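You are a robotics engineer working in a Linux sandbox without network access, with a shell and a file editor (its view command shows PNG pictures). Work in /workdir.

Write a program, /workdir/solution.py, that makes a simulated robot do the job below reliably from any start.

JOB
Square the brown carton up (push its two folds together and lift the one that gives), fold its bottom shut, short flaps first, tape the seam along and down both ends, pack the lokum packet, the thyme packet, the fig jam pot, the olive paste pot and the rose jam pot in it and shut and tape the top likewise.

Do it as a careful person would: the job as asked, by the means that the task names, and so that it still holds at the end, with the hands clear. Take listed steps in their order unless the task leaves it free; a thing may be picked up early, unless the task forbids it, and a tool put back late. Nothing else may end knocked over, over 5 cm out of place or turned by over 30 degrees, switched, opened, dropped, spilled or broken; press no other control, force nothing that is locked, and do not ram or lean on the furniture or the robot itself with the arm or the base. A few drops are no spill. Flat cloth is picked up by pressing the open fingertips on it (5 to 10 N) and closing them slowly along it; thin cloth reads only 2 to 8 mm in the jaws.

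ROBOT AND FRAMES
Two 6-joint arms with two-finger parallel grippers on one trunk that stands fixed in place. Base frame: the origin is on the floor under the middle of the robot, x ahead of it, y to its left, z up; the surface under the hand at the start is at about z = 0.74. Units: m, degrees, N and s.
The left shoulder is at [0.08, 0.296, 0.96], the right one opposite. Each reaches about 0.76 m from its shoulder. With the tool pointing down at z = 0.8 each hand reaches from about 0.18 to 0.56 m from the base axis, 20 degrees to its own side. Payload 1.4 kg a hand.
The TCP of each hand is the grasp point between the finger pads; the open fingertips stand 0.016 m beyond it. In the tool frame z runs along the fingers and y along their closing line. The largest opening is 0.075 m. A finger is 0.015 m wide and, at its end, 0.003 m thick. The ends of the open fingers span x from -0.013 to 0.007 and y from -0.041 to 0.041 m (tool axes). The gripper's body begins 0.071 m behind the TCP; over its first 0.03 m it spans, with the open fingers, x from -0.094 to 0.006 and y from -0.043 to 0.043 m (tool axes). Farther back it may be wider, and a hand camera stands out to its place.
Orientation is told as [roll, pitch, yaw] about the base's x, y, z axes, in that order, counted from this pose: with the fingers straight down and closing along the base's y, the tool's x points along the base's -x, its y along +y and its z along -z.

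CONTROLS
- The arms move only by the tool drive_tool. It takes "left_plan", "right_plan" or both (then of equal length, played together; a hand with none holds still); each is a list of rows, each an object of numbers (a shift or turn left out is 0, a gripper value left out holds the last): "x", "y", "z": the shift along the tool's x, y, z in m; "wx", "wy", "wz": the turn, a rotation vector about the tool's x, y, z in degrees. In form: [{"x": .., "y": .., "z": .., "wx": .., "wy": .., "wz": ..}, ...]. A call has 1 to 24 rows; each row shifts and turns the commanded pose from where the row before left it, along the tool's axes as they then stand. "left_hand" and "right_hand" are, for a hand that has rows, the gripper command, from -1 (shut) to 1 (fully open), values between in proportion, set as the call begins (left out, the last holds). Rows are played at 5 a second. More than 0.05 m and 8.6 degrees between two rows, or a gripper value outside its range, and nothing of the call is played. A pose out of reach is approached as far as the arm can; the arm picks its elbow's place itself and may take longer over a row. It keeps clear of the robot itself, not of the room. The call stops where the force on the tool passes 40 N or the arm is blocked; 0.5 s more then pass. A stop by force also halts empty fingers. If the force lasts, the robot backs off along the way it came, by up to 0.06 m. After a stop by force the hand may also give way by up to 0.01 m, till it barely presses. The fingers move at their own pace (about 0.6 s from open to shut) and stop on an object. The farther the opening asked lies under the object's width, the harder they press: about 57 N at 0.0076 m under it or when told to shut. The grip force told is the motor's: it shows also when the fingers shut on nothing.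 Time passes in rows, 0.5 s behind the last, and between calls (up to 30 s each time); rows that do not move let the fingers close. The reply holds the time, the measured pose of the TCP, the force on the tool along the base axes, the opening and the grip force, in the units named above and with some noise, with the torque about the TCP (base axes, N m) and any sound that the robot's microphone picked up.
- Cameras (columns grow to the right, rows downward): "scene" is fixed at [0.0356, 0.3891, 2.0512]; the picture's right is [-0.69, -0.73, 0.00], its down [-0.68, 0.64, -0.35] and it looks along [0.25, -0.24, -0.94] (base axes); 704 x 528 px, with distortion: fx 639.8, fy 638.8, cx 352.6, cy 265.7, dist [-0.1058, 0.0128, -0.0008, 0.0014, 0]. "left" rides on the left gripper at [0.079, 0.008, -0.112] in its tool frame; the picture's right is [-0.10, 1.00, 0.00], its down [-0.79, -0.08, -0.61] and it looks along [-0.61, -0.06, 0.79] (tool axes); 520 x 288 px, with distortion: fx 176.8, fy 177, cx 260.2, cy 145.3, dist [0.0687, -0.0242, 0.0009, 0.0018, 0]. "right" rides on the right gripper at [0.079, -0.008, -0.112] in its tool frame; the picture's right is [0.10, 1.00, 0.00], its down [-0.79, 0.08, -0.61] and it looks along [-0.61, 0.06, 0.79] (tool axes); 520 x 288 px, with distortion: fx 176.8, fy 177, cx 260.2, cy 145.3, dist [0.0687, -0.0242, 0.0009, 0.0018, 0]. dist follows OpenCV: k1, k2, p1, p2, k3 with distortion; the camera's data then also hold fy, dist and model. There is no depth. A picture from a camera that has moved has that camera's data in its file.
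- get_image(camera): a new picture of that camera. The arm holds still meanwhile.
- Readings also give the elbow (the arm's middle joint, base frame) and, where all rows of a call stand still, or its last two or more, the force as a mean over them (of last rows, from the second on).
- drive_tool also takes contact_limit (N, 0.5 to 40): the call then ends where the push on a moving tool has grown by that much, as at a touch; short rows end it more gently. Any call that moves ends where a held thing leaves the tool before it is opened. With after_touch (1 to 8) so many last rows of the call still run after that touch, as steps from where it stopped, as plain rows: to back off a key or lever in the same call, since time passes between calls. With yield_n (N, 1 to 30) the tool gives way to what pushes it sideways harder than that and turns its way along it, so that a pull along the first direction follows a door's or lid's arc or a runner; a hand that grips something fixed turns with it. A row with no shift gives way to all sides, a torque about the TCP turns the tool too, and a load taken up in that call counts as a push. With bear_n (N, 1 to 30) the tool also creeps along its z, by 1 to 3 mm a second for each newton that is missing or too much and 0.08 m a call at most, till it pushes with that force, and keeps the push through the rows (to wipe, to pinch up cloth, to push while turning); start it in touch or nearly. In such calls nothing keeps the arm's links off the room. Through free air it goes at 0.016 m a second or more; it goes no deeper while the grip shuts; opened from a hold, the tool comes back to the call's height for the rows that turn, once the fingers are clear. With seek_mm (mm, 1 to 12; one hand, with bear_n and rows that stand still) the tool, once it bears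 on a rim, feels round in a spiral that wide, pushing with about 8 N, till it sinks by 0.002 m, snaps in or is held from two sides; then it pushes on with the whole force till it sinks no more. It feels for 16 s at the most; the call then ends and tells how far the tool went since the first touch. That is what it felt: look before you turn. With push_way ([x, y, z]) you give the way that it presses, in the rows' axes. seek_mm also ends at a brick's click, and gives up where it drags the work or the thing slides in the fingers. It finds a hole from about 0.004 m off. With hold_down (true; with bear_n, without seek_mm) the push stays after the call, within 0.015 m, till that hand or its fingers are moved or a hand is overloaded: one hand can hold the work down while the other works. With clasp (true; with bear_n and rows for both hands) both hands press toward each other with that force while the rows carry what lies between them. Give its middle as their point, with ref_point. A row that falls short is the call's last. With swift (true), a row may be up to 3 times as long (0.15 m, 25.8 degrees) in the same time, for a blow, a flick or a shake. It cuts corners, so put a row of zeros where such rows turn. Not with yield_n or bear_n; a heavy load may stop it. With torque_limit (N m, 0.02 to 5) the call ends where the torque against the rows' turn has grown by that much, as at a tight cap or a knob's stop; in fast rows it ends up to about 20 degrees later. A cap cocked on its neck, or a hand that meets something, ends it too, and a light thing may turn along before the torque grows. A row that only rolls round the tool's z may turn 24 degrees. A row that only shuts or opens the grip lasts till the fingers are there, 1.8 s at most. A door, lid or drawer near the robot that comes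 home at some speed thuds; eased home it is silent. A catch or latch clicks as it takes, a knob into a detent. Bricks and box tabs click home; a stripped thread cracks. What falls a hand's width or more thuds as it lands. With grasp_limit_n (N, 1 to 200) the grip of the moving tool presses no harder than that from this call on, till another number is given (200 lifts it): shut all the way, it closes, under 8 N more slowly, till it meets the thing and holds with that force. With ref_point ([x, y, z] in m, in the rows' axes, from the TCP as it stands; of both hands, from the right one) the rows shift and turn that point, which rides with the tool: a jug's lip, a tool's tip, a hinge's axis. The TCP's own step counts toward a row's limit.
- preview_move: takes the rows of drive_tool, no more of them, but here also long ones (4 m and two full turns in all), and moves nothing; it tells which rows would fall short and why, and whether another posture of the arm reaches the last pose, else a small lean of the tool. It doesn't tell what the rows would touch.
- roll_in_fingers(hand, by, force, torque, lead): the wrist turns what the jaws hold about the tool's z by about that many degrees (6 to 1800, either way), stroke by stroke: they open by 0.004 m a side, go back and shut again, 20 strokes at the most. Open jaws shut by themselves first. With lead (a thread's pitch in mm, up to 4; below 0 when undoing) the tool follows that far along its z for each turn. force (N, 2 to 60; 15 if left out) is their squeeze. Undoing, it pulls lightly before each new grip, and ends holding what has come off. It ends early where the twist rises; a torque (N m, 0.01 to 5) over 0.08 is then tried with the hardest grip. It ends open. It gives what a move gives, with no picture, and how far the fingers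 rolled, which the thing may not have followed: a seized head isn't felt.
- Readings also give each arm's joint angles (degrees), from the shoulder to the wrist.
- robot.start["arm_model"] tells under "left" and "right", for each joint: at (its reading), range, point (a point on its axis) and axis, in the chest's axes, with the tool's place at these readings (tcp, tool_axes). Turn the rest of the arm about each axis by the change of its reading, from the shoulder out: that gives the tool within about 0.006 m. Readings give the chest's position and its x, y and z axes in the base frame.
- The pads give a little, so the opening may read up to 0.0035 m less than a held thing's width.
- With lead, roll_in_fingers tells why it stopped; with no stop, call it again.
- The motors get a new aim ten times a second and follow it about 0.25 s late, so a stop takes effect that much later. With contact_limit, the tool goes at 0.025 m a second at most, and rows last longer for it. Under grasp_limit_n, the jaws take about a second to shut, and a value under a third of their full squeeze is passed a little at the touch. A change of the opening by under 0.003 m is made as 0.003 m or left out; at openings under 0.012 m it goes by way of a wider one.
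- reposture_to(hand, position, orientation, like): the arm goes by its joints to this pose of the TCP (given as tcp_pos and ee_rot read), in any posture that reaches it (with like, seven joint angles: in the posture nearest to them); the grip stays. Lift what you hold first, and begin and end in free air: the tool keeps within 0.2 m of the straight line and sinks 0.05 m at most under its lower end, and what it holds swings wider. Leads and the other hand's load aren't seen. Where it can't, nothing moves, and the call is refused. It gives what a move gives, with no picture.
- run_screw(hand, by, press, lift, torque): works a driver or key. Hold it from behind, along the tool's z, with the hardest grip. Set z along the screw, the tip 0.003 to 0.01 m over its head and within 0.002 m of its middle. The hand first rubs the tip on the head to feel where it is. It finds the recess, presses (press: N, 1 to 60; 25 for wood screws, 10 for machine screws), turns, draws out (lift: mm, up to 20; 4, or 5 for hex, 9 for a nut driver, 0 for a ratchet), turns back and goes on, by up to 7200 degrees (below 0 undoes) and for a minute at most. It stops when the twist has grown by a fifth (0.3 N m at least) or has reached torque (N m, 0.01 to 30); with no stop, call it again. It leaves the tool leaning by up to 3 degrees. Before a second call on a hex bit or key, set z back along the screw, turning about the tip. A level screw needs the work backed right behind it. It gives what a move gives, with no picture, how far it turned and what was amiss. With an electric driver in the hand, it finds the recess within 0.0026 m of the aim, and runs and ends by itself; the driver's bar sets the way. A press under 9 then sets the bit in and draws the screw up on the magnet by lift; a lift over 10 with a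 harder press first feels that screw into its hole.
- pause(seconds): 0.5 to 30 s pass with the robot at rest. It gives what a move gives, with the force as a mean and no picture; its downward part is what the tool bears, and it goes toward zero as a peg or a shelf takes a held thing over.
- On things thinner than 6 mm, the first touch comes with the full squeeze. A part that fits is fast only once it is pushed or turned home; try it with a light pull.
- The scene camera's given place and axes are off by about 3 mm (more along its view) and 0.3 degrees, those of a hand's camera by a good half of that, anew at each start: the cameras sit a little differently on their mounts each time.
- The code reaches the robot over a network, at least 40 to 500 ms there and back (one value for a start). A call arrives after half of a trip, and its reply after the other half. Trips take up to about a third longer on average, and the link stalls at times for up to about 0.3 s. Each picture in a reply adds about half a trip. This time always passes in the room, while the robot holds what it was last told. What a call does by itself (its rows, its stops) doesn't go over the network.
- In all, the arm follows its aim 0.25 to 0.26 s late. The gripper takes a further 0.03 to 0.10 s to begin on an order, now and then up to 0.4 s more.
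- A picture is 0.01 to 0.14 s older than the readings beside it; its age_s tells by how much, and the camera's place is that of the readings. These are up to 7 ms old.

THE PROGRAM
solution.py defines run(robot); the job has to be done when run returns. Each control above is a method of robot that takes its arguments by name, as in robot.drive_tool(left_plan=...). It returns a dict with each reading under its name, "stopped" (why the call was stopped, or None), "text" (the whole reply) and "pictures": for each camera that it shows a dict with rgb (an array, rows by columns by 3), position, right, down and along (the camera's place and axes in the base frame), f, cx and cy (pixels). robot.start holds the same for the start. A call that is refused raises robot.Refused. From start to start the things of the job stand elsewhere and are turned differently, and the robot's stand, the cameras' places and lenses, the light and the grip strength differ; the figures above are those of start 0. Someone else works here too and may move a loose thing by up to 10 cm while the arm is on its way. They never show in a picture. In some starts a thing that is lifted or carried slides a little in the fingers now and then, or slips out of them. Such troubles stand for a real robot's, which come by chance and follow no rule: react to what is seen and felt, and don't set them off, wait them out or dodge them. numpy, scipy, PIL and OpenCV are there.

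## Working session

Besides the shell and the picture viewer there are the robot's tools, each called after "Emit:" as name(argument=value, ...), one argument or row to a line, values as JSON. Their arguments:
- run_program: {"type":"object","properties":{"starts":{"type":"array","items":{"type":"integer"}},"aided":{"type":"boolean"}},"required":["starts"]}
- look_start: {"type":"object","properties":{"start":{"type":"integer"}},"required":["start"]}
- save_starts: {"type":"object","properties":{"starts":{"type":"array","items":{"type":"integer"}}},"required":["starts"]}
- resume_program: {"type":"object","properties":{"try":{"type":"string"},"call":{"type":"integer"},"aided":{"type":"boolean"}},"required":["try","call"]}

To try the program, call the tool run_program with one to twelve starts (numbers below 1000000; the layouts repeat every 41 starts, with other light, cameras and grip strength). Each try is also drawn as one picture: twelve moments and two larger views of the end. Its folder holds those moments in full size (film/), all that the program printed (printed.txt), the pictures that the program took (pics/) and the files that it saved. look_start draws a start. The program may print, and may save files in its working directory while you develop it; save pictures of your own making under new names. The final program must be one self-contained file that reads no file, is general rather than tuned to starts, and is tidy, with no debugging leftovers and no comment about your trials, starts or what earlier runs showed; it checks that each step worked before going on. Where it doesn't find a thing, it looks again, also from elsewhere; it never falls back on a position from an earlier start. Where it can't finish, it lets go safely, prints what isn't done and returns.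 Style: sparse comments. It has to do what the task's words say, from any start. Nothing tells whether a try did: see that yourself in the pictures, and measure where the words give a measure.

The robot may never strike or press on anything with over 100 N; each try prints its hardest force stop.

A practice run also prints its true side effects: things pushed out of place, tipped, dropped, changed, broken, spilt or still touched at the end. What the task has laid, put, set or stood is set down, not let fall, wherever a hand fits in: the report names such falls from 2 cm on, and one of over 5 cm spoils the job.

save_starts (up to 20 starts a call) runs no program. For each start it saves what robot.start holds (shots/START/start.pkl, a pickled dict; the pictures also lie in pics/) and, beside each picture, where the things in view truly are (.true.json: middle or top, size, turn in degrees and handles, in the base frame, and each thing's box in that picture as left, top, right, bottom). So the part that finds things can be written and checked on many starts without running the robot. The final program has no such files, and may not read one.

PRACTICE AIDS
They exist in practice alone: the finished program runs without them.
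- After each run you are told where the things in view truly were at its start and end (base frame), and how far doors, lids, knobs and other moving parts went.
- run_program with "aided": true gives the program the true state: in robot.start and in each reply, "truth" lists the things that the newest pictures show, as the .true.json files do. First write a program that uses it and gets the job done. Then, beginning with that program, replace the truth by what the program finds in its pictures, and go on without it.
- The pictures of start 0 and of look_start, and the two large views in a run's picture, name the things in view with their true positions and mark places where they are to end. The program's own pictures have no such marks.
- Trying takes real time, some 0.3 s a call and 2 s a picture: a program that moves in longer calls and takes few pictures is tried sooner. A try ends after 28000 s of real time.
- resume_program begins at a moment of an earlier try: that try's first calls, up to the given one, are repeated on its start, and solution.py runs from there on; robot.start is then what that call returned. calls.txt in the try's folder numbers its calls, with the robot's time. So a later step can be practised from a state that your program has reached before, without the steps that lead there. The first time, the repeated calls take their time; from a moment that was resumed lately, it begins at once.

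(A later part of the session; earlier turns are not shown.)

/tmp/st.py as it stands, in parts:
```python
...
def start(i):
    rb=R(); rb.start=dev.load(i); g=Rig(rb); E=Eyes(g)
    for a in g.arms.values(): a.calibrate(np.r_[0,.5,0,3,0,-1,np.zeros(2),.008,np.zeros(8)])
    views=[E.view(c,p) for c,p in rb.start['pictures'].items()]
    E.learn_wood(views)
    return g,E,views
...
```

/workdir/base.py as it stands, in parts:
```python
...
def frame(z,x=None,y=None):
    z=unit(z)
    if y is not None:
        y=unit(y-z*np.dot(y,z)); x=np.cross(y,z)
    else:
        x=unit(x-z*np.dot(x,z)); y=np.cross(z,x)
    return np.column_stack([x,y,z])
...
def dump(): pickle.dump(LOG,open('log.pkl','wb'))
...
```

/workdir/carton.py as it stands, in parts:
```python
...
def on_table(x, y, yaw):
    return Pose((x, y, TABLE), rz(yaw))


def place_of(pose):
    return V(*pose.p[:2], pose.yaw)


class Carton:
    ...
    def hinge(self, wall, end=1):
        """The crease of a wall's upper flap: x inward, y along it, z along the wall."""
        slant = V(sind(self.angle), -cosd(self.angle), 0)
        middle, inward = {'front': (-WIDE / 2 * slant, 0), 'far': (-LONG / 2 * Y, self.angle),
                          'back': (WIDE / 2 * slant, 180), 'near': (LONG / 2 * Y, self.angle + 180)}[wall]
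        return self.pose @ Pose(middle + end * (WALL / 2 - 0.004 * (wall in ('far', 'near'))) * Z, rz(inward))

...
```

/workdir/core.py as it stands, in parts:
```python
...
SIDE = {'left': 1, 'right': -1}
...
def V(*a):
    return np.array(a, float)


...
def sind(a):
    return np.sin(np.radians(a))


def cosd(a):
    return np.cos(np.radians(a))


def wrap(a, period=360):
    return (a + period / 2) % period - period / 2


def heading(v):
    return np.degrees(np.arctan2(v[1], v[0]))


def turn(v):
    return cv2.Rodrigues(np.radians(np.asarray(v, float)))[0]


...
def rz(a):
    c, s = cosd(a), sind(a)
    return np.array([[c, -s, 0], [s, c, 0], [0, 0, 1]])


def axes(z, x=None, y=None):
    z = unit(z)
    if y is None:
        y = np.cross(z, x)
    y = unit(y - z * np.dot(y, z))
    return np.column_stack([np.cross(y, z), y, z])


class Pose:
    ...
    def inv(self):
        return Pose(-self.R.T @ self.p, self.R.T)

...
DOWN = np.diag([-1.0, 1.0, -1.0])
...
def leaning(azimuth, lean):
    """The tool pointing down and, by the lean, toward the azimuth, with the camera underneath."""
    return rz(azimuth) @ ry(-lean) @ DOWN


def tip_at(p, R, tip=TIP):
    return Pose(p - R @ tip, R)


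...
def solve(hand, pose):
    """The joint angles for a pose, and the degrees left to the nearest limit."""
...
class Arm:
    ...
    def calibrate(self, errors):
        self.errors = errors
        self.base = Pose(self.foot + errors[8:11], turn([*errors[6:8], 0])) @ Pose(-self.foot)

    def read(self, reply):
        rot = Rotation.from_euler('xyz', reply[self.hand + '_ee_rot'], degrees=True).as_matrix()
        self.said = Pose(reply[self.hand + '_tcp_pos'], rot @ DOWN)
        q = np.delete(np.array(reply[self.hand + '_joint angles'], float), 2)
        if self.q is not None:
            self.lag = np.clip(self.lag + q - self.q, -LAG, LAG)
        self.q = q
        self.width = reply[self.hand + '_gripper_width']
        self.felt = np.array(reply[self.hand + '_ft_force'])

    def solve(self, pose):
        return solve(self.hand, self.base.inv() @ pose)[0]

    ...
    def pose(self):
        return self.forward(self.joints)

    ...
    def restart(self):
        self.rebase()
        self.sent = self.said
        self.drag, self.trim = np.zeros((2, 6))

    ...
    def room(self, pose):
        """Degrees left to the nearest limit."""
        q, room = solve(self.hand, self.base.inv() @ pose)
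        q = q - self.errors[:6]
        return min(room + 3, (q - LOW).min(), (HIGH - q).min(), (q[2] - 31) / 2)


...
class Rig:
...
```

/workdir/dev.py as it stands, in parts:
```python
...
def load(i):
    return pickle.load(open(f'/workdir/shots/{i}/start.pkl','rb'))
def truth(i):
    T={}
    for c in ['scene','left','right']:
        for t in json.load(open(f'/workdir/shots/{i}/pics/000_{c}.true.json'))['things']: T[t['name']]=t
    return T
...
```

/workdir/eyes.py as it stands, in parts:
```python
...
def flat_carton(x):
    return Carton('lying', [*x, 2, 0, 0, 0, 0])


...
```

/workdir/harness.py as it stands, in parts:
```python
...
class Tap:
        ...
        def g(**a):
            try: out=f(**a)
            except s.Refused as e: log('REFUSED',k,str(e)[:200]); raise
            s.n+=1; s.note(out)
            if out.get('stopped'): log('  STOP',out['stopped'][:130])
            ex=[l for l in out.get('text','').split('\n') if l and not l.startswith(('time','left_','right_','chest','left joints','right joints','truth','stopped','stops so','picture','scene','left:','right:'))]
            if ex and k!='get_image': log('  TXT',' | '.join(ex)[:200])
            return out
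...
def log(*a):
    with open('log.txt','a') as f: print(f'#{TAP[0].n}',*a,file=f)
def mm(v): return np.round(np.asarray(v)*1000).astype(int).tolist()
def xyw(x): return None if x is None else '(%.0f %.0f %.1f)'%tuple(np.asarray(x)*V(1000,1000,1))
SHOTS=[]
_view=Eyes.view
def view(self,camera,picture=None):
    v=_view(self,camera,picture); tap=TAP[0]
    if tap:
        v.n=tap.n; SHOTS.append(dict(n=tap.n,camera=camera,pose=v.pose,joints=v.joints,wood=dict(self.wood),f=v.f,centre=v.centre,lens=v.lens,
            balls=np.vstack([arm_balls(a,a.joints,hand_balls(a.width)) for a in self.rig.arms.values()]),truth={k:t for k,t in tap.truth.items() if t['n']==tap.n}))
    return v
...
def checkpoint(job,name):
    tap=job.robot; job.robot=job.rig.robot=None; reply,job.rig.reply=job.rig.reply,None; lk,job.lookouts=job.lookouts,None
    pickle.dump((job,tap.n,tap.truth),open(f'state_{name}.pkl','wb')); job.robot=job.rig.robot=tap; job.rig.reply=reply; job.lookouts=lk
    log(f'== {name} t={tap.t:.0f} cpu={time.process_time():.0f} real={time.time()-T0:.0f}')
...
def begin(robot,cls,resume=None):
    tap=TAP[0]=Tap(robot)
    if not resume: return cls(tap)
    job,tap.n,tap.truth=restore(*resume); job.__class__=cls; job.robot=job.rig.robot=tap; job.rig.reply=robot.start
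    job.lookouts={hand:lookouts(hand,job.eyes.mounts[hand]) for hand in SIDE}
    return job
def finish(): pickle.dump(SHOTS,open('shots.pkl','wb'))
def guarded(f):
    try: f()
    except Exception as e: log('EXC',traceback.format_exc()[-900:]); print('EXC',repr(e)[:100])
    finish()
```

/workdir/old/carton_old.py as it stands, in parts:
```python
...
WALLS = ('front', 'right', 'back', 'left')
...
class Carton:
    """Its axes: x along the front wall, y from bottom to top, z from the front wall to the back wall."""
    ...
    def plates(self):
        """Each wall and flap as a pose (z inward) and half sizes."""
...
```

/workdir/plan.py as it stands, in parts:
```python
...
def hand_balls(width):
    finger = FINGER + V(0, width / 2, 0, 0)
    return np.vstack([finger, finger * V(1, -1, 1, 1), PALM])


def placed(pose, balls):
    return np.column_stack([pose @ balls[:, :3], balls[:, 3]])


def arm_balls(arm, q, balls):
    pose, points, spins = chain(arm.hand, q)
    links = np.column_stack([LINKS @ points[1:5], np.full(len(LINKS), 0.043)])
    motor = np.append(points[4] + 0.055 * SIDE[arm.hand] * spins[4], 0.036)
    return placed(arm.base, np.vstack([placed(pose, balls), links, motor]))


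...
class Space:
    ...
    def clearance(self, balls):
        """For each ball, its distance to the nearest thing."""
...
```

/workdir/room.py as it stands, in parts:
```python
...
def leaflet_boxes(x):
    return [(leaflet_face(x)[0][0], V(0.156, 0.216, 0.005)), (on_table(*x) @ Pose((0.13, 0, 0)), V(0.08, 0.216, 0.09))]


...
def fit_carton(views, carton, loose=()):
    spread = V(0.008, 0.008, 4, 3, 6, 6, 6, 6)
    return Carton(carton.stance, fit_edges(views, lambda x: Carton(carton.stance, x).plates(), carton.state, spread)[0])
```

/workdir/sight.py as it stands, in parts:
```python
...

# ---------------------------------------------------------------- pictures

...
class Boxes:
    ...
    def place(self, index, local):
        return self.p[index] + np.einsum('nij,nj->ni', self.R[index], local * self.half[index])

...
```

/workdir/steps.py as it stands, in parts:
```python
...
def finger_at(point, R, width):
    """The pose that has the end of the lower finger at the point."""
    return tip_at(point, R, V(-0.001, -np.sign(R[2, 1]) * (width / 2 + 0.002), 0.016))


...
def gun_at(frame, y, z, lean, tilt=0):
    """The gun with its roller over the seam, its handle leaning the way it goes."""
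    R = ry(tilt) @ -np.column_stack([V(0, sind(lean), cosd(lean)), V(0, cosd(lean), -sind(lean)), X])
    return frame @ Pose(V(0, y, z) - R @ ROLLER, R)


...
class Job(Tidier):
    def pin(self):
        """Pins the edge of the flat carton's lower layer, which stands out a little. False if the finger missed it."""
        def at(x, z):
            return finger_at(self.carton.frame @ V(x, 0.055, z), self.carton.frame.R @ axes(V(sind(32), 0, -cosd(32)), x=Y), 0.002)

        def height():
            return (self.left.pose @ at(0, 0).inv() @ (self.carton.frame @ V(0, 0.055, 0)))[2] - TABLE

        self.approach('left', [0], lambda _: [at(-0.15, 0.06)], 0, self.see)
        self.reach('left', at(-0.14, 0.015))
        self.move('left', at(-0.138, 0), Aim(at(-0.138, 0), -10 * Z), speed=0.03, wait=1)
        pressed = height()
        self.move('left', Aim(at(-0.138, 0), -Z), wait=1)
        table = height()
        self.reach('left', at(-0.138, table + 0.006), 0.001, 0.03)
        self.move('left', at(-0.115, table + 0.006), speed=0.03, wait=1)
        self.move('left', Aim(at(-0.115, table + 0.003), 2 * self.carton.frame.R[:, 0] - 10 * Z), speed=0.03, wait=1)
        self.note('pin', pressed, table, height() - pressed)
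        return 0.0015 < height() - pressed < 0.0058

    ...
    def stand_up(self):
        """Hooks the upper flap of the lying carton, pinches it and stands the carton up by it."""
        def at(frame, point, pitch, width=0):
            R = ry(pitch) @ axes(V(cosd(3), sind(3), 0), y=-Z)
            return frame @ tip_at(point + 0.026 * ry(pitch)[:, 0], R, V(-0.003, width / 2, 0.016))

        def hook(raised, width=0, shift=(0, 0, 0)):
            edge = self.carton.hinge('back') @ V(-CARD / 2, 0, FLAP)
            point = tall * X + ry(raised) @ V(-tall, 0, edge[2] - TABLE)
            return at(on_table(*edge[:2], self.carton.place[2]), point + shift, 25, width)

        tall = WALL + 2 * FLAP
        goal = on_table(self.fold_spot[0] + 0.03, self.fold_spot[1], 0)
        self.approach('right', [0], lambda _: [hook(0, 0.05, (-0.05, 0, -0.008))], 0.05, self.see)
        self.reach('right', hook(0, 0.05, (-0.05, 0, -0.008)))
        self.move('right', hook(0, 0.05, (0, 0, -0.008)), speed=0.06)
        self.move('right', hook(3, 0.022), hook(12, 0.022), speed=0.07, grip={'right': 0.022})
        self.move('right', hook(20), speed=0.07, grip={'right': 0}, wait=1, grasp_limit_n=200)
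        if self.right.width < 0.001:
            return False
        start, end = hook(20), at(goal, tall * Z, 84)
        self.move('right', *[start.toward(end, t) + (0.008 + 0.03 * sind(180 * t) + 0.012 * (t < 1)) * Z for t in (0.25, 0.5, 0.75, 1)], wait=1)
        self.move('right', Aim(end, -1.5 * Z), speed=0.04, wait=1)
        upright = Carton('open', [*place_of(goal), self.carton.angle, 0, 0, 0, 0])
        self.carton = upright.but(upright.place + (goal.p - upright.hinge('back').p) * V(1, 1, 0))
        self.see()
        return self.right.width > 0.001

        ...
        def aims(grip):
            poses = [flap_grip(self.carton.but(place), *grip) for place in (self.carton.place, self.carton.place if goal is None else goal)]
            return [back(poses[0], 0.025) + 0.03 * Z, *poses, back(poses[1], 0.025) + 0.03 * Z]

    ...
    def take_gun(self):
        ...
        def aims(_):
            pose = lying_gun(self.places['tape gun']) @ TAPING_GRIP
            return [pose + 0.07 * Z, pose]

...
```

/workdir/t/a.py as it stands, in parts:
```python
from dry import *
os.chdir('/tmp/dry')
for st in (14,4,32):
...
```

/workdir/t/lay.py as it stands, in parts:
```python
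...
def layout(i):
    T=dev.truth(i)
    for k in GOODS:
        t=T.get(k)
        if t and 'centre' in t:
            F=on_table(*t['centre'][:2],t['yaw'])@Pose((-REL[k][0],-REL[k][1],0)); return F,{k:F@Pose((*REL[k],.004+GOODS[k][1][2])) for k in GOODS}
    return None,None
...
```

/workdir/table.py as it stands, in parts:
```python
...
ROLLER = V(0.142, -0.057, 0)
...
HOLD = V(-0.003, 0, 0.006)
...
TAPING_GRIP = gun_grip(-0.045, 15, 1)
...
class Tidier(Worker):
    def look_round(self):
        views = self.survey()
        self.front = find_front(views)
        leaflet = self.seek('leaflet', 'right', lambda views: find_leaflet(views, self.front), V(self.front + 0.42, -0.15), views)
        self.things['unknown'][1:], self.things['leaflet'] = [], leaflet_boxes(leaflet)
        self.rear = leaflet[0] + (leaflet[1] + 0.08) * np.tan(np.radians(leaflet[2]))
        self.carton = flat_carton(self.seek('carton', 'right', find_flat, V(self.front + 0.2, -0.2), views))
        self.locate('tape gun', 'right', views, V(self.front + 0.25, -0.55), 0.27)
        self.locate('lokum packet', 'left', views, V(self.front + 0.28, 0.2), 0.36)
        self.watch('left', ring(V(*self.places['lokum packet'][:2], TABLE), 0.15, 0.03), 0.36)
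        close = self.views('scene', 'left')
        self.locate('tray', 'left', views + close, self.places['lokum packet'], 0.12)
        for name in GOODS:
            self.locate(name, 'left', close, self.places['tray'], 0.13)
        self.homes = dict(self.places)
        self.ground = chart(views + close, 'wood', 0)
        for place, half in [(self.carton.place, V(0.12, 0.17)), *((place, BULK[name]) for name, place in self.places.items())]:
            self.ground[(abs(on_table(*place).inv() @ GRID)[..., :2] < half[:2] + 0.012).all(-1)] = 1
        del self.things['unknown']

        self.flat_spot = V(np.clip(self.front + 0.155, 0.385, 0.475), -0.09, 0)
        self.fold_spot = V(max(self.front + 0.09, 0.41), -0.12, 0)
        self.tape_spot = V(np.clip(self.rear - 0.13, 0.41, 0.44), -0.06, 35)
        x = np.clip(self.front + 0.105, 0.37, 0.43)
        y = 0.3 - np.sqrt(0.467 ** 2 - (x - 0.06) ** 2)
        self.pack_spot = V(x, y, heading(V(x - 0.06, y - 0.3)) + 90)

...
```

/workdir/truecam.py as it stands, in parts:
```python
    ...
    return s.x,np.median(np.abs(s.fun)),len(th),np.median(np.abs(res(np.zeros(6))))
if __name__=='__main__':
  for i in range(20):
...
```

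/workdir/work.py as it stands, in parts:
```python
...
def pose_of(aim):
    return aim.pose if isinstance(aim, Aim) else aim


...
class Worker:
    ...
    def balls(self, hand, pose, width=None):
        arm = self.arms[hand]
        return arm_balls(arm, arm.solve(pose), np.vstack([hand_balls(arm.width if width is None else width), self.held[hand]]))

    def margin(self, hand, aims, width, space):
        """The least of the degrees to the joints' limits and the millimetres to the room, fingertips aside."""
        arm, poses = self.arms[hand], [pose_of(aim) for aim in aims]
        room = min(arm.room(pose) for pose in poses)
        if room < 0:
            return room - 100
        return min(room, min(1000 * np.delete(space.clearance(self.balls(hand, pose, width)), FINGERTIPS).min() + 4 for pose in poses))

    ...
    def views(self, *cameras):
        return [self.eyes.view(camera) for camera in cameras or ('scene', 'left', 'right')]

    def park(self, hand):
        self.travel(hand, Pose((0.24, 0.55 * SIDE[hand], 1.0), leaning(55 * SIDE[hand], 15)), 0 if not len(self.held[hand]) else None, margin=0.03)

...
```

```bash
cd /workdir; wc -l core.py work.py room.py table.py steps.py; grep -n "width / 0.0375\|lru_cache" core.py work.py; python - <<'E'
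import json
for t in json.load(open('/workdir/shots/34/pics/000_scene.true.json'))['things']: print({k:v for k,v in t.items() if k!='box'})
E
```

```text
  378 core.py
  222 work.py
   97 room.py
  173 table.py
  480 steps.py
 1350 total
core.py:1:from functools import lru_cache, partial
core.py:339:            call.update({hand + '_hand': float(np.clip(width / 0.0375 - 1, -1, 1)) for hand, width in (grip or {}).items()})
work.py:122:    @lru_cache(1)
{'name': 'brown carton', 'centre': [0.444, -0.048, 0.742], 'size': [0.2, 0.101, 0.004], 'yaw': -100.0, 'tilt': 0, 'foot_top_z': [0.74, 0.743]}
{'name': 'lokum packet', 'centre': [0.545, 0.395, 0.759], 'size': [0.08, 0.046, 0.03], 'yaw': -77.0, 'tilt': 0, 'foot_top_z': [0.744, 0.774]}
{'name': 'brown carton inside', 'top': [0.4, -0.04, 0.813], 'size': [0.188, 0.128], 'yaw': -100.0}
{'name': 'thyme packet', 'centre': [0.571, 0.278, 0.761], 'size': [0.07, 0.044, 0.034], 'yaw': -77.0, 'tilt': 0, 'foot_top_z': [0.744, 0.778]}
{'name': 'fig jam pot', 'centre': [0.614, 0.441, 0.765], 'size': [0.046, 0.046, 0.043], 'yaw': -77.0, 'tilt': 0, 'foot_top_z': [0.744, 0.787]}
{'name': 'olive paste pot', 'centre': [0.632, 0.363, 0.765], 'size': [0.046, 0.046, 0.043], 'yaw': -77.0, 'tilt': 0, 'foot_top_z': [0.744, 0.787]}
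{'name': 'rose jam pot', 'centre': [0.649, 0.285, 0.765], 'size': [0.046, 0.046, 0.043], 'yaw': -77.0, 'tilt': 0, 'foot_top_z': [0.744, 0.787]}
{'name': 'brown carton left bottom flap', 'centre': [0.368, -0.004, 0.748], 'handles': [[0.337, -0.021, 0.749]], 'moves': 'turns', 'axis': [-0.17, -0.98, 0.03], 'pivot': [0.403, -0.01, 0.748], 'now': 0.0, 'shut_open': [90.0, 0.0]}
{'name': 'brown carton front bottom flap', 'centre': [0.359, -0.033, 0.742], 'handles': [[0.338, 0.003, 0.742]], 'moves': 'turns', 'axis': [0.17, 0.98, 0.0], 'pivot': [0.394, -0.039, 0.742], 'now': 0.0, 'shut_open': [90.0, 0.0]}
{'name': 'brown carton back bottom flap', 'centre': [0.334, -0.171, 0.751], 'handles': [[0.302, -0.198, 0.751]], 'moves': 'turns', 'axis': [-0.17, -0.98, 0.0], 'pivot': [0.37, -0.177, 0.751], 'now': 0.0, 'shut_open': [90.0, 0.0]}
{'name': 'brown carton left wall', 'centre': [0.449, -0.019, 0.748], 'moves': 'turns', 'axis': [-0.98, 0.17, 0.0], 'pivot': [0.437, -0.088, 0.749], 'now': 2.0, 'shut_open': [90.0, 0.0]}
{'name': 'brown carton back wall', 'centre': [0.419, -0.186, 0.751], 'moves': 'turns', 'axis': [-0.98, 0.17, 0.0], 'pivot': [0.402, -0.284, 0.749], 'now': 178.0, 'shut_open': [90.0, 0.0]}
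{'name': 'brown carton left top flap', 'centre': [0.53, -0.033, 0.748], 'handles': [[0.557, -0.038, 0.748]], 'moves': 'turns', 'axis': [0.17, 0.98, -0.03], 'pivot': [0.495, -0.027, 0.748], 'now': 0.0, 'shut_open': [90.0, 0.0]}
{'name': 'brown carton front top flap', 'centre': [0.529, -0.063, 0.742], 'handles': [[0.556, -0.068, 0.742]], 'moves': 'turns', 'axis': [-0.17, -0.98, 0.0], 'pivot': [0.494, -0.057, 0.742], 'now': 0.0, 'shut_open': [90.0, 0.0]}
{'name': 'brown carton back top flap', 'centre': [0.504, -0.201, 0.751], 'handles': [[0.531, -0.206, 0.751]], 'moves': 'turns', 'axis': [0.17, 0.98, 0.0], 'pivot': [0.469, -0.195, 0.751], 'now': 0.0, 'shut_open': [90.0, 0.0]}
```

```bash
cd /workdir; cp old/carton_old.py carton_old.py; cat > devjob.py <<'E'
from harness import *
import carton_old as O, inspect
def who(): return '/'.join(f.function for f in inspect.stack(0)[::-1] if f.filename.endswith(('steps.py','table.py')) and f.function[0]!='<')
def true_carton(job,pred,fresh=None):
    T={k[13:]:t for k,t in job.robot.truth.items() if k.startswith('brown carton') and (fresh is None or t['n']>=fresh)}
    c=job.old; pts={}
    for k,t in T.items():
        w=k.split()
        if not w: pts['front']=t['centre']
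        elif w[-1]=='wall': pts[w[0]]=t['centre']; c.angle=180-t['now'] if w[0]=='back' else t['now']
        elif w[-1]=='flap': pts[w[0],w[1]]=t['centre']; c.flaps[w[0],w[1]]=t['now']
    if len(pts)<3: return None
    P=O.Carton(Pose(),c.angle,c.flaps).plates(); A=np.array([P[k][0].p for k in pts]); B=np.array(list(pts.values()))
    R=Rotation.align_vectors(B-B.mean(0),A-A.mean(0))[0].as_matrix(); c.pose=Pose(B.mean(0)-R@A.mean(0),R); s=R[2,1]
    job.tilt=np.degrees(np.arccos(abs(s if abs(s)>.7 else R[2,2]))); job.lift=c.pose.p[2]
    if abs(s)<.7: return Carton('lying',[*c.pose.p[:2],pred.place[2]+wrap(heading(R[:,1])-pred.place[2]),c.angle,0,0,0,0])
    end='top' if s>0 else 'bottom'
    new=Carton('sealed' if s>0 else 'open',[*c.pose.p[:2],pred.place[2]+wrap(heading(R[:,0])+90-pred.place[2],180),180-c.angle if s>0 else c.angle,0,0,0,0])
    P=c.plates(); return new.but(**{w:c.flaps[min(O.WALLS,key=lambda o:np.linalg.norm((P[o][0].p-new.hinge(w).p)[:2])),end] for w in WALLS})
def cs(c): return '-' if c is None else f"{c.stance[0]}{xyw(c.place)} {c.angle:.0f}"+('' if c.stance=='lying' else ' '+','.join(f'{a:.0f}' for a in c.flaps.values()))
def true_place(job,name):
    t=job.robot.truth.get({'tray':'cream gift tray','tape gun':'red tape gun'}.get(name,name))
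    return t and 'centre' in t and (V(*t['centre'][:2],t['yaw']),t['n'])
class Dev(Job):
    crutch=True
    def __init__(s,robot):
        super().__init__(robot); s.old=O.Carton(Pose())
    def see(s,*cameras,loose=()):
        pred=s.carton; n0=s.robot.n+1; views=s.views(*cameras); true=true_carton(s,pred,n0)
        s.carton=fit_carton(views,pred,loose); SEES.append(dict(ns=[v.n for v in views],pred=(pred.stance,pred.state),true=true and (true.stance,true.state),loose=loose,who=who()))
        if true is None: return log('see',who().split('/')[-1],cs(s.carton),'no truth')
        d=s.carton.state-true.state; bad=np.hypot(*d[:2])>.012 or (abs(d[2:])>V(4,7,10,14,10,14)).any() or true.stance!=pred.stance
        log('see',who().split('/')[-1],cs(true),'err',mm(d[:2]),d[2:4].round(),'BAD '+cs(s.carton) if bad else '',f'tilt {s.tilt:.0f}' if s.tilt>3 else '')
        if bad and s.crutch:
            s.carton=true
    def locate(s,name,hand,*a):
        super().locate(name,hand,*a); t=true_place(s,name)
        if t:
            d=s.places[name]-t[0]; d[2]=0 if 'pot' in name else wrap(d[2],360 if 'gun' in name else 180); bad=np.hypot(*d[:2])>.015 or abs(d[2])>8
            log('loc',name[:5],xyw(t[0]),'err',xyw(d),'BAD' if bad else '','' if t[1]>=s.robot.n-1 else 'old')
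            if bad and s.crutch and t[1]>=s.robot.n-1: s.places[name]=t[0]
        else: log('loc',name[:5],xyw(s.places[name]))
    def note(s,*w):
        w=[round(1000*x,1) if isinstance(x,float) else x for x in w]
        if w[0] in('put','left'):
            s.views('left'); t=s.robot.truth.get(w[1]); w+=[mm(s.carton.frame.inv()@t['centre']),t.get('tilt'),'tip',mm(s.carton.frame.inv()@s.left.pose@HOLD)] if t and 'centre' in t else []
        elif w[0].startswith('gun'):
            s.views('scene','right'); t=s.robot.truth.get('red tape gun'); F=s.carton.frame.inv(); G=s.right.pose@TAPING_GRIP.inv()
            w+=['roller',mm(F@G@ROLLER),'off',t and mm(F.R@(t['centre']-G.p)),cs(true_carton(s,s.carton,s.robot.n-1))]
        elif w[0] in('crease','hanging'):
            s.views('scene'); w+=[cs(true_carton(s,s.carton,s.robot.n)),round(s.tilt)]
        log('note',*w)
class Dry(Job):
    def __init__(s,robot):
        super().__init__(robot)
        for a in s.arms.values(): a.calibrate(np.r_[0,.5,0,3,0,-1,np.zeros(2),.008,np.zeros(8)]); a.restart()
    def see(s,*a,**k): pass
    def locate(s,*a,**k): pass
    def pin(s): super().pin(); return True
STEPS=['look_round','clear_tray','square_up','fold_bottom','tape','turn_over','pack','fold_top','tape','put_back']
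def play(robot,first=0,last=9,resume=None,cls=Dev):
    job=begin(robot,cls,resume and (resume,first-1))
    def go():
        for k in range(first,last+1):
            getattr(job,STEPS[k])()
            if k==0:
                for sh,v in zip(SHOTS,VIEWS): sh['pose']=v.pose
                log('front',mm(job.front),'rear',mm(job.rear),'flat',xyw(job.carton.place),cs(true_carton(job,job.carton)))
            checkpoint(job,k); finish()
    guarded(go)
E
python - <<'E'
s=open('harness.py').read()
s=s.replace("SHOTS=[]\n","SHOTS=[]; SEES=[]; VIEWS=[]\n").replace("        v.n=tap.n;","        if len(VIEWS)<40: VIEWS.append(v)\n        v.n=tap.n;")
s=s.replace("def finish(): pickle.dump(SHOTS,open('shots.pkl','wb'))","def finish(): pickle.dump(SHOTS,open('shots.pkl','wb')); pickle.dump(SEES,open('sees.pkl','wb'))")
open('harness.py','w').write(s)
E
cat > dry.py <<'E'
import sys,os; sys.path.insert(0,'/workdir'); sys.path.insert(0,'/workdir/t')
from devjob import *
import dev, lay
WIDTH=dict(stand_up=.0025,take_flap=.0025,slide_tray=.002,slide_gun=.022,take_gun=.022,pack_good=.044)
class Fake:
    class Refused(Exception): pass
    def __init__(s,st=34):
        s.start=dev.load(st); s.t=0; s.job=None; s.seen=set()
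        s.cmd={h:Pose(s.start[h+'_tcp_pos'],Rotation.from_euler('xyz',s.start[h+'_ee_rot'],degrees=True).as_matrix()@DOWN) for h in SIDE}; s.w={h:.075 for h in SIDE}
    def rep(s):
        r={'stopped':None,'text':'','pictures':{},'time':s.t}
        for h in SIDE:
            q,m=solve(h,s.cmd[h]); a=s.job.arms[h]
            r[h+'_tcp_pos']=s.cmd[h].p; r[h+'_ee_rot']=Rotation.from_matrix(s.cmd[h].R@DOWN).as_euler('xyz',degrees=True)
            r[h+'_joint angles']=list(np.insert(q,2,0)); r[h+'_gripper_width']=s.w[h]; r[h+'_ft_force']=[0,0,0]
        return r
    def say(s,kind,*a):
        key=(kind,who())
        if key not in s.seen: s.seen.add(key); print('  ',kind,who(),*a)
    def drive_tool(s,**a):
        for h in SIDE:
            for r in a.get(h+'_plan',[]): s.cmd[h]=s.cmd[h]@Pose([r.get(k,0) for k in 'xyz'],turn([r.get('w'+k,0) for k in 'xyz']))
            if h+'_hand' in a:
                s.w[h]=(a[h+'_hand']+1)*.0375
                if s.w[h]==0 and 'grasp_limit_n' in a: s.w[h]=next((WIDTH[k] for k in who().split('/')[::-1] if k in WIDTH),0)
        s.t+=.7+.2*len(a.get('left_plan') or a.get('right_plan'))
        return s.rep()
    def reposture_to(s,**a): return s.rep()
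    def pause(s,seconds): s.t+=seconds; return s.rep()
_move=Rig.move
def move(g,left=None,right=None,**k):
    f=g.robot.r; job=f.job
    ways={h:(w if isinstance(w,list) else [w]) for h,w in (('left',left),('right',right)) if w is not None}
    for i in range(len(next(iter(ways.values())))):
        P={h:pose_of(ways[h][i]) if h in ways else g.arms[h].aim.pose for h in SIDE}; B={h:job.balls(h,P[h],k.get('grip',{}).get(h)) for h in SIDE}
        d=Space([(Pose((9,9,9)),V(0,0,0))],B['left']).clearance(B['right']).min()
        if d<.008: f.say('ARMS',mm(d))
        for h in ways:
            r=g.arms[h].room(P[h])
            if r<4: f.say('TIGHT'+h[0],round(r),g.arms[h].solve(P[h]).round())
            d=Space(TRUNK+job.things['leaflet']).clearance(B[h]).min()
            if d<.008: f.say('ROOM'+h[0],mm(d))
    out=_move(g,left,right,**k)
    for h in ways:
        a=g.arms[h]; a.q=a.wanted.copy(); a.lag*=0
    return out
def setup(i):
    f=Fake(i); job=begin(f,Dry); f.job=job; l=lay.L[i]; F,goods=lay.layout(i); c=dev.truth(i).get('brown carton')
    job.front=job_front=float(np.clip(l['table'][0],.15,.32)) if l['table'][0]<.4 else l['leaflet'][0]-.42
    lf=l['leaflet'] if l['leaflet'][1]<0 else V(.68,-.17,0); gun=l['gun'] if l['gun'][1]<0 and abs(wrap(l['gun'][2]))<40 else V(job.front+.27,lf[1]-.35,10); gun[2]=wrap(gun[2])
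    flat=V(*(V(*c['centre'])+rz(c['yaw'])@V(.07,0,0))[:2],wrap(c['yaw']+90)) if c else V(job.front+.2,lf[1]-.03,-100)
    job.things={'table':[TOP],'leaflet':leaflet_boxes(lf)}; job.rear=lf[0]+(lf[1]+.08)*np.tan(np.radians(lf[2]))
    job.carton=flat_carton(flat); job.places={'tape gun':gun,'tray':place_of(F),**{k:place_of(p) for k,p in goods.items()}}; job.homes={k:v.copy() for k,v in job.places.items()}
    job.ground=np.float32((GRID[...,0]>job.front)&(GRID[...,1]<max(lf[1]+.61,.3))&(GRID[...,1]>lf[1]-.62))*2-1
    job.plan_spots(); return job
if __name__=='__main__':
    Rig.move=move; os.makedirs('/tmp/dry',exist_ok=True); os.chdir('/tmp/dry'); open('log.txt','w')
    for i in sys.argv[2:]:
        job=setup(int(i)); print('layout',i,'front',mm(job.front),'rear',mm(job.rear))
        for h in SIDE: job.park(h)
        for k in map(int,sys.argv[1]):
            t=time.time(); before=job.places['tray']
            try: getattr(job,STEPS[k])()
            except Trouble as e: print('  TROUBLE',STEPS[k],e,[f.name for f in traceback.extract_tb(e.__traceback__)][1:]); break
            if k==1 and before is not job.places['tray']: print('   tray',xyw(before),xyw(job.places['tray']))
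            if time.time()-t>12: print('   slow',STEPS[k],round(time.time()-t))
        print('   time',round(job.robot.t))
E
python - <<'E'
s=open('/workdir/table.py').read()
s=s.replace("""        del self.things['unknown']

""","""        del self.things['unknown']
        self.plan_spots()

    def plan_spots(self):
""")
open('/workdir/table.py','w').write(s)
E
time python dry.py 123456789 34
```

```text
layout 34 front 218 rear 628
  TROUBLE square_up the left hand cannot get there ['square_up', 'open_flat', 'pin', 'pin', 'approach', 'choose']
   time 24
real	0m3.919s
user	0m3.164s
sys	0m0.268s
```

```bash
cd /workdir; python - <<'E'
s=open('/workdir/devjob.py').read()
s=s.replace("class Dev(Job):","""_choose=Worker.choose
def choose(s,hand,options,aims,width=0,space=None,**k):
    try: return _choose(s,hand,options,aims,width,space,**k)
    except Trouble:
        space=space or s.space(skip=['carton']); o=max(options,key=lambda o:s.margin(hand,aims(o),width,space)); out=[]
        for a in aims(o):
            c=space.clearance(s.balls(hand,pose_of(a),width)); c[FINGERTIPS]=9; out.append((round(s.arms[hand].room(pose_of(a))),mm(c.min()),int(c.argmin())))
        w=min(aims(o),key=lambda a:s.arms[hand].room(pose_of(a))); msg=f'choose {o} {out} {s.arms[hand].solve(pose_of(w)).round()}'; log(msg)
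        if isinstance(s,Dry): print('  ',msg)
        raise
Worker.choose=choose
class Dev(Job):""")
open('/workdir/devjob.py','w').write(s)
E
time python dry.py 123456789 34
```

```text
layout 34 front 218 rear 628
   choose 0 [(37, -19, 13)] [ 79.  35. 104.  34. 121. -13.]
  TROUBLE square_up the left hand cannot get there ['square_up', 'open_flat', 'pin', 'pin', 'approach', 'choose', 'choose']
   time 24
real	0m3.016s
user	0m3.055s
sys	0m0.090s
```

```bash
cd /workdir; sed -i 's/np.clip(self.front + 0.155, 0.385, 0.475), -0.09, 0)/np.clip(self.rear - 0.132, 0.412, max(0.44, self.front + 0.155)), -0.09, 0)/' table.py; sed -i "s/lambda _: \[at(-0.15, 0.06)\]/lambda _: [at(-0.135, 0.045)]/" steps.py; time python dry.py 123456789 34 18
```

```text
layout 34 front 218 rear 628
   ROOMl square_up/open_flat/pin 8
   ARMS square_up/open_flat 5
   ROOMr square_up/stand_up -2
   TIGHTr fold_bottom/leave_flap 1 [ 31.  34.  49.  90.  90. -59.]
   TIGHTr fold_bottom/lead -2 [  11.   26.   78.   88.   51. -121.]
   ARMS fold_bottom/fold_longs 2
   TIGHTl tape/run_tape -3 [ 27.  58.  26.  70.  59. -46.]
   ARMS tape/run_tape -19
  TROUBLE tape the left arm finds no free way ['tape', 'park', 'travel', 'find_way']
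   time 330
layout 18 front 162 rear 542
   tray (487 205 -98.0) (487 245 -98.0)
   ROOMl square_up/open_flat/pin -14
   ARMS square_up/open_flat 5
   ROOMl square_up/open_flat 3
   choose 0 [(24, -13, 14)] [ 80.  10. 151.  -7. 152. -27.]
  TROUBLE square_up the right hand cannot get there ['square_up', 'stand_up', 'approach', 'choose', 'choose']
   time 86
real	0m10.720s
user	0m10.621s
sys	0m0.056s
```

```bash
cd /workdir; cat > t/b.py <<'E'
import sys; sys.path.insert(0,'/workdir')
from dry import *
os.chdir('/tmp/dry'); job=setup(34); job.held['right']=placed(TAPING_GRIP.inv(),GUN_BALLS); job.right.width=.022
def gap(L,R,w=0): return round(1000*Space([(Pose((9,9,9)),V(0,0,0))],job.balls('left',L,w)).clearance(job.balls('right',R)).min())
for spot in ((.44,-.06,35),(.44,-.03,38),(.415,-.06,35),(.44,-.06,42)):
  W=on_table(*spot); print(spot)
  for top in (.1765,.107):
    L=top+.012; R=lambda y,z,l,t=0:gun_at(W,y,z,l,t)@TAPING_GRIP
    h1=W@tip_at(V(0,.05,top),leaning(-90,35)); print(' top',top,'h1',round(job.left.room(h1)),[gap(h1,R(y,L,l),.075) for y,l in ((-.085,-5),(-.075,5),(-.055,15))])
    best=[]
    for az in range(-170,-89,10):
      for lean in range(25,61,5):
        for y0 in (-.025,-.01):
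          H=W@tip_at(V(0,y0,top),leaning(az,lean)); r=min(job.left.room(H),job.left.room(H+W.R@V(.02,0,.03)))
          if r>5: best.append((min(gap(H,R(*p)) for p in ((.08,L,62),(.1,L,65),(.115,L-.026,66,3),(.115,L-.066,65,8),(.115,L-.066,33,8),(.145,L+.02,45))),round(r),az,lean,y0))
    print('   hold',sorted(best)[::-1][:4])
    best=[]
    for az in range(-170,-59,10):
      for lean in range(25,61,10):
        for x,y0,z in product((.06,.09,.12),(-.02,.04,.1),(.03,.06)):
          H=W@tip_at(V(x,y0,top+z),leaning(az,lean)); r=job.left.room(H)
          if r>6: best.append((min(gap(H,R(y,L,l)) for y,l in ((-.055,15),(-.02,28),(.02,42),(.055,55),(.08,62))),round(r),az,lean,x,y0,z))
    print('   wait',sorted(best)[::-1][:3],[b for b in sorted(best)[::-1] if b[5]<0][:2])
E
python t/b.py
cat > solution.py <<'E'
import sys
sys.path.insert(0,'/workdir')
from devjob import *
def run(robot):
    job=begin(robot,Dev)
    def ask(hand,P):
        a=job.arms[hand]; q=solve(hand,P)[0]; c=Space(TRUNK).clearance(arm_balls(a,q,hand_balls(0)))
        hi=P+.15*Z; t=robot.preview_move(**{hand+'_plan':[row(a.said,hi),row(hi,P)]})['text']
        log(hand,mm(P@TIP),'model',mm(c.min()),int(c.argmin()),t[:170].replace('\n','|'))
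    for x in (.30,.28,.27,.26,.25):
        for lean in (32,):
            ask('left',finger_at(V(x,-.035,TABLE),axes(V(sind(lean),0,-cosd(lean)),x=Y),.002))
    for x in (.29,.27,.26,.25,.24):
        R=ry(25)@axes(X,y=-Z); ask('right',tip_at(V(x,-.13,.845),R,V(-.003,.025,.016)))
    for x in (.44,.42,.40,.38):
        ask('right',gun_at(on_table(x,-.06,40),.115,.053,65,4)@TAPING_GRIP)
E
```

```text
(0.44, -0.06, 35)
 top 0.1765 h1 33 [112, 95, 44]
   hold [(-39, 23, -120, 50, -0.01), (-40, 27, -120, 55, -0.01), (-40, 21, -120, 50, -0.025), (-42, 17, -120, 45, -0.025)]
   wait [(59, 26, -120, 55, 0.12, 0.1, 0.06), (53, 32, -110, 55, 0.12, 0.1, 0.06), (52, 26, -110, 45, 0.12, 0.1, 0.06)] [(9, 16, -110, 55, 0.12, -0.02, 0.06), (7, 22, -100, 55, 0.12, -0.02, 0.06)]
 top 0.107 h1 37 [112, 95, 44]
   hold [(-17, 26, -130, 60, -0.025), (-21, 23, -130, 55, -0.025), (-22, 23, -130, 50, -0.01), (-23, 21, -130, 45, -0.01)]
   wait [(72, 25, -130, 55, 0.12, 0.1, 0.06), (68, 32, -120, 55, 0.12, 0.1, 0.06), (67, 27, -130, 55, 0.12, 0.1, 0.03)] [(36, 23, -110, 55, 0.12, -0.02, 0.06), (32, 25, -110, 55, 0.12, -0.02, 0.03)]
(0.44, -0.03, 38)
 top 0.1765 h1 36 [112, 95, 44]
   hold [(-35, 19, -130, 50, -0.025), (-35, 19, -130, 45, -0.01), (-36, 30, -120, 55, -0.01), (-38, 22, -130, 50, -0.01)]
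   wait [(59, 29, -120, 55, 0.12, 0.1, 0.06), (53, 29, -110, 45, 0.12, 0.1, 0.06), (52, 34, -110, 55, 0.12, 0.1, 0.06)] [(16, 21, -110, 55, 0.12, -0.02, 0.06), (12, 25, -100, 55, 0.12, -0.02, 0.06)]
 top 0.107 h1 40 [112, 95, 44]
   hold [(-18, 29, -120, 45, -0.01), (-21, 30, -120, 50, -0.025), (-22, 30, -130, 60, -0.025), (-22, 27, -130, 50, -0.01)]
   wait [(68, 34, -120, 55, 0.12, 0.1, 0.06), (64, 36, -120, 55, 0.12, 0.1, 0.03), (61, 28, -130, 55, 0.12, 0.1, 0.06)] [(38, 27, -110, 55, 0.12, -0.02, 0.06), (33, 20, -110, 45, 0.12, -0.02, 0.06)]
(0.415, -0.06, 35)
 top 0.1765 h1 35 [112, 95, 43]
   hold [(-35, 16, -130, 40, -0.01), (-35, 12, -130, 40, -0.025), (-37, 31, -110, 50, -0.01), (-37, 21, -120, 45, -0.025)]
   wait [(64, 30, -120, 55, 0.12, 0.1, 0.06), (58, 26, -120, 45, 0.12, 0.1, 0.06), (56, 35, -110, 55, 0.12, 0.1, 0.06)] [(22, 22, -110, 55, 0.12, -0.02, 0.06), (16, 26, -100, 55, 0.12, -0.02, 0.06)]
 top 0.107 h1 40 [112, 95, 43]
   hold [(-16, 30, -120, 50, -0.025), (-17, 30, -130, 60, -0.025), (-18, 29, -120, 45, -0.01), (-19, 28, -130, 55, -0.025)]
   wait [(68, 36, -120, 55, 0.12, 0.1, 0.06), (68, 29, -130, 55, 0.12, 0.1, 0.06), (66, 31, -130, 55, 0.12, 0.1, 0.03)] [(41, 27, -110, 55, 0.12, -0.02, 0.06), (37, 20, -110, 45, 0.12, -0.02, 0.06)]
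(0.44, -0.06, 42)
 top 0.1765 h1 33 [112, 95, 41]
   hold [(-26, 11, -150, 60, -0.01), (-28, 22, -140, 60, -0.01), (-29, 8, -150, 55, -0.01), (-32, 5, -150, 50, -0.01)]
   wait [(75, 27, -130, 55, 0.12, 0.1, 0.06), (73, 30, -130, 55, 0.12, 0.1, 0.03), (68, 33, -120, 55, 0.12, 0.1, 0.06)] [(36, 23, -110, 55, 0.12, -0.02, 0.06), (31, 20, -120, 55, 0.09, -0.02, 0.06)]
 top 0.107 h1 38 [112, 95, 41]
   hold [(-7, 25, -130, 50, -0.025), (-7, 22, -120, 40, -0.025), (-8, 26, -120, 45, -0.025), (-9, 22, -130, 40, -0.01)]
   wait [(80, 26, -140, 55, 0.12, 0.1, 0.06), (76, 28, -140, 55, 0.12, 0.1, 0.03), (75, 33, -130, 55, 0.12, 0.1, 0.06)] [(55, 28, -110, 55, 0.12, -0.02, 0.06), (53, 23, -120, 55, 0.12, -0.02, 0.06)]
```

Emit:
run_program(
  starts=[34],
)

```text
start 34: the program ran to its end; ended at 3 s after 14 calls; force stops 0; side effects: none; picture: runs/056_start34/film.png
truly, at the start (base frame, m): brown carton middle [0.444, -0.048, 0.742], turned -100.0 degrees; lokum packet middle [0.545, 0.395, 0.759], turned -77.0 degrees; brown carton inside top [0.4, -0.04, 0.813], turned -100.0 degrees; thyme packet middle [0.571, 0.278, 0.761], turned -77.0 degrees; fig jam pot middle [0.614, 0.441, 0.765], turned -77.0 degrees; olive paste pot middle [0.632, 0.363, 0.765], turned -77.0 degrees; rose jam pot middle [0.649, 0.285, 0.765], turned -77.0 degrees; brown carton left bottom flap middle [0.368, -0.004, 0.748], turned to 0.0 degrees (shut 90.0, open 0.0); brown carton front bottom flap middle [0.359, -0.033, 0.742], turned to 0.0 degrees (shut 90.0, open 0.0); brown carton back bottom flap middle [0.334, -0.171, 0.751], turned to 0.0 degrees (shut 90.0, open 0.0); brown carton left wall middle [0.449, -0.019, 0.748], turned to 2.0 degrees (shut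 90.0, open 0.0); brown carton back wall middle [0.419, -0.186, 0.751], turned to 178.0 degrees (shut 90.0, open 0.0); brown carton left top flap middle [0.53, -0.033, 0.748], turned to 0.0 degrees (shut 90.0, open 0.0); brown carton front top flap middle [0.529, -0.063, 0.742], turned to 0.0 degrees (shut 90.0, open 0.0); brown carton back top flap middle [0.504, -0.201, 0.751], turned to 0.0 degrees (shut 90.0, open 0.0)
truly, at the end (base frame, m): brown carton middle [0.444, -0.048, 0.742], turned -100.0 degrees; lokum packet middle [0.545, 0.395, 0.759], turned -77.0 degrees; brown carton inside top [0.4, -0.04, 0.813], turned -100.0 degrees; thyme packet middle [0.571, 0.278, 0.761], turned -77.0 degrees; fig jam pot middle [0.614, 0.441, 0.765], turned -77.0 degrees; olive paste pot middle [0.632, 0.363, 0.765], turned -77.0 degrees; rose jam pot middle [0.649, 0.285, 0.765], turned -77.0 degrees; brown carton left bottom flap middle [0.368, -0.004, 0.748], turned to 0.0 degrees (shut 90.0, open 0.0); brown carton front bottom flap middle [0.359, -0.033, 0.742], turned to 0.0 degrees (shut 90.0, open 0.0); brown carton back bottom flap middle [0.334, -0.171, 0.751], turned to 0.0 degrees (shut 90.0, open 0.0); brown carton left wall middle [0.449, -0.019, 0.748], turned to 2.0 degrees (shut 90.0, open 0.0); brown carton back wall middle [0.419, -0.186, 0.751], turned to 178.0 degrees (shut 90.0, open 0.0); brown carton left top flap middle [0.53, -0.033, 0.748], turned to 0.0 degrees (shut 90.0, open 0.0); brown carton front top flap middle [0.529, -0.063, 0.742], turned to 0.0 degrees (shut 90.0, open 0.0); brown carton back top flap middle [0.504, -0.201, 0.751], turned to 0.0 degrees (shut 90.0, open 0.0)
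truly, parts that move: brown carton left bottom flap turns from 90 (shut) to 0 (open) degrees: 0 at the start, 0 to 0 on the way, 0 at the end; brown carton front bottom flap turns from 90 (shut) to 0 (open) degrees: 0 at the start, 0 to 0 on the way, 0 at the end; brown carton back bottom flap turns from 90 (shut) to 0 (open) degrees: 0 at the start, 0 to 0 on the way, 0 at the end; brown carton left wall turns from 90 (shut) to 0 (open) degrees: 2 at the start, 2 to 2 on the way, 2 at the end; brown carton back wall turns from 90 (shut) to 0 (open) degrees: 178 at the start, 178 to 178 on the way, 178 at the end; brown carton left top flap turns from 90 (shut) to 0 (open) degrees: 0 at the start, 0 to 0 on the way, 0 at the end; brown carton front top flap turns from 90 (shut) to 0 (open) degrees: 0 at the start, 0 to 0 on the way, 0 at the end; brown carton back top flap turns from 90 (shut) to 0 (open) degrees: 0 at the start, 0 to 0 on the way, 0 at the end
```

```bash
cd /workdir; cat $(ls -d runs/* | tail -1)/log.txt
```

```text
#0 left [303, -37, 742] model 6 17 left hand would fall short: row 1, 2 (row 1: the arm would meet the other arm; short by 0.163 m and 27.0 degrees; no clear posture reaches the last pose from here; it doe
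#0 left [283, -37, 742] model -14 17 left hand would fall short: row 1, 2 (row 1: the arm would meet the other arm; short by 0.164 m and 28.0 degrees; no clear posture reaches the last pose from here; it doe
#0 left [273, -37, 742] model -24 17 left hand would fall short: row 1, 2 (row 1: the arm would meet the other arm; short by 0.163 m and 28.0 degrees; no clear posture reaches the last pose from here)
#0 left [263, -37, 742] model -33 17 left hand would fall short: row 1, 2 (row 1: the arm would meet the other arm; short by 0.163 m and 28.0 degrees; no clear posture reaches the last pose from here)
#0 left [253, -37, 742] model -37 17 left hand would fall short: row 1, 2 (row 1: the arm would meet the other arm; short by 0.163 m and 28.0 degrees; no clear posture reaches the last pose from here)
#0 right [301, -130, 868] model 1 16 every row is in reach
#0 right [281, -130, 868] model -6 16 every row is in reach
#0 right [271, -130, 868] model -14 12 every row is in reach
#0 right [261, -130, 868] model -24 12 right hand would fall short: row 2 (row 2: the arm would meet the robot's body; short by 0.012 m and 0.0 degrees; no clear posture reaches the last pose from here; it doe
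#0 right [251, -130, 868] model -27 12 right hand would fall short: row 2 (row 2: the arm would meet the robot's body; short by 0.017 m and 0.0 degrees; no clear posture reaches the last pose from here; it doe
#0 right [286, 163, 901] model 4 12 every row is in reach
#0 right [266, 163, 901] model -13 12 every row is in reach
#0 right [246, 163, 901] model -24 18 right hand would fall short: row 2 (row 2: the arm would meet the robot's body; short by 0.004 m and 0.0 degrees; no clear posture reaches the last pose from here; it doe
#0 right [226, 163, 901] model -24 18 right hand would fall short: row 2 (row 2: the arm would meet the robot's body; short by 0.006 m and 0.0 degrees; no clear posture reaches the last pose from here; it doe
```

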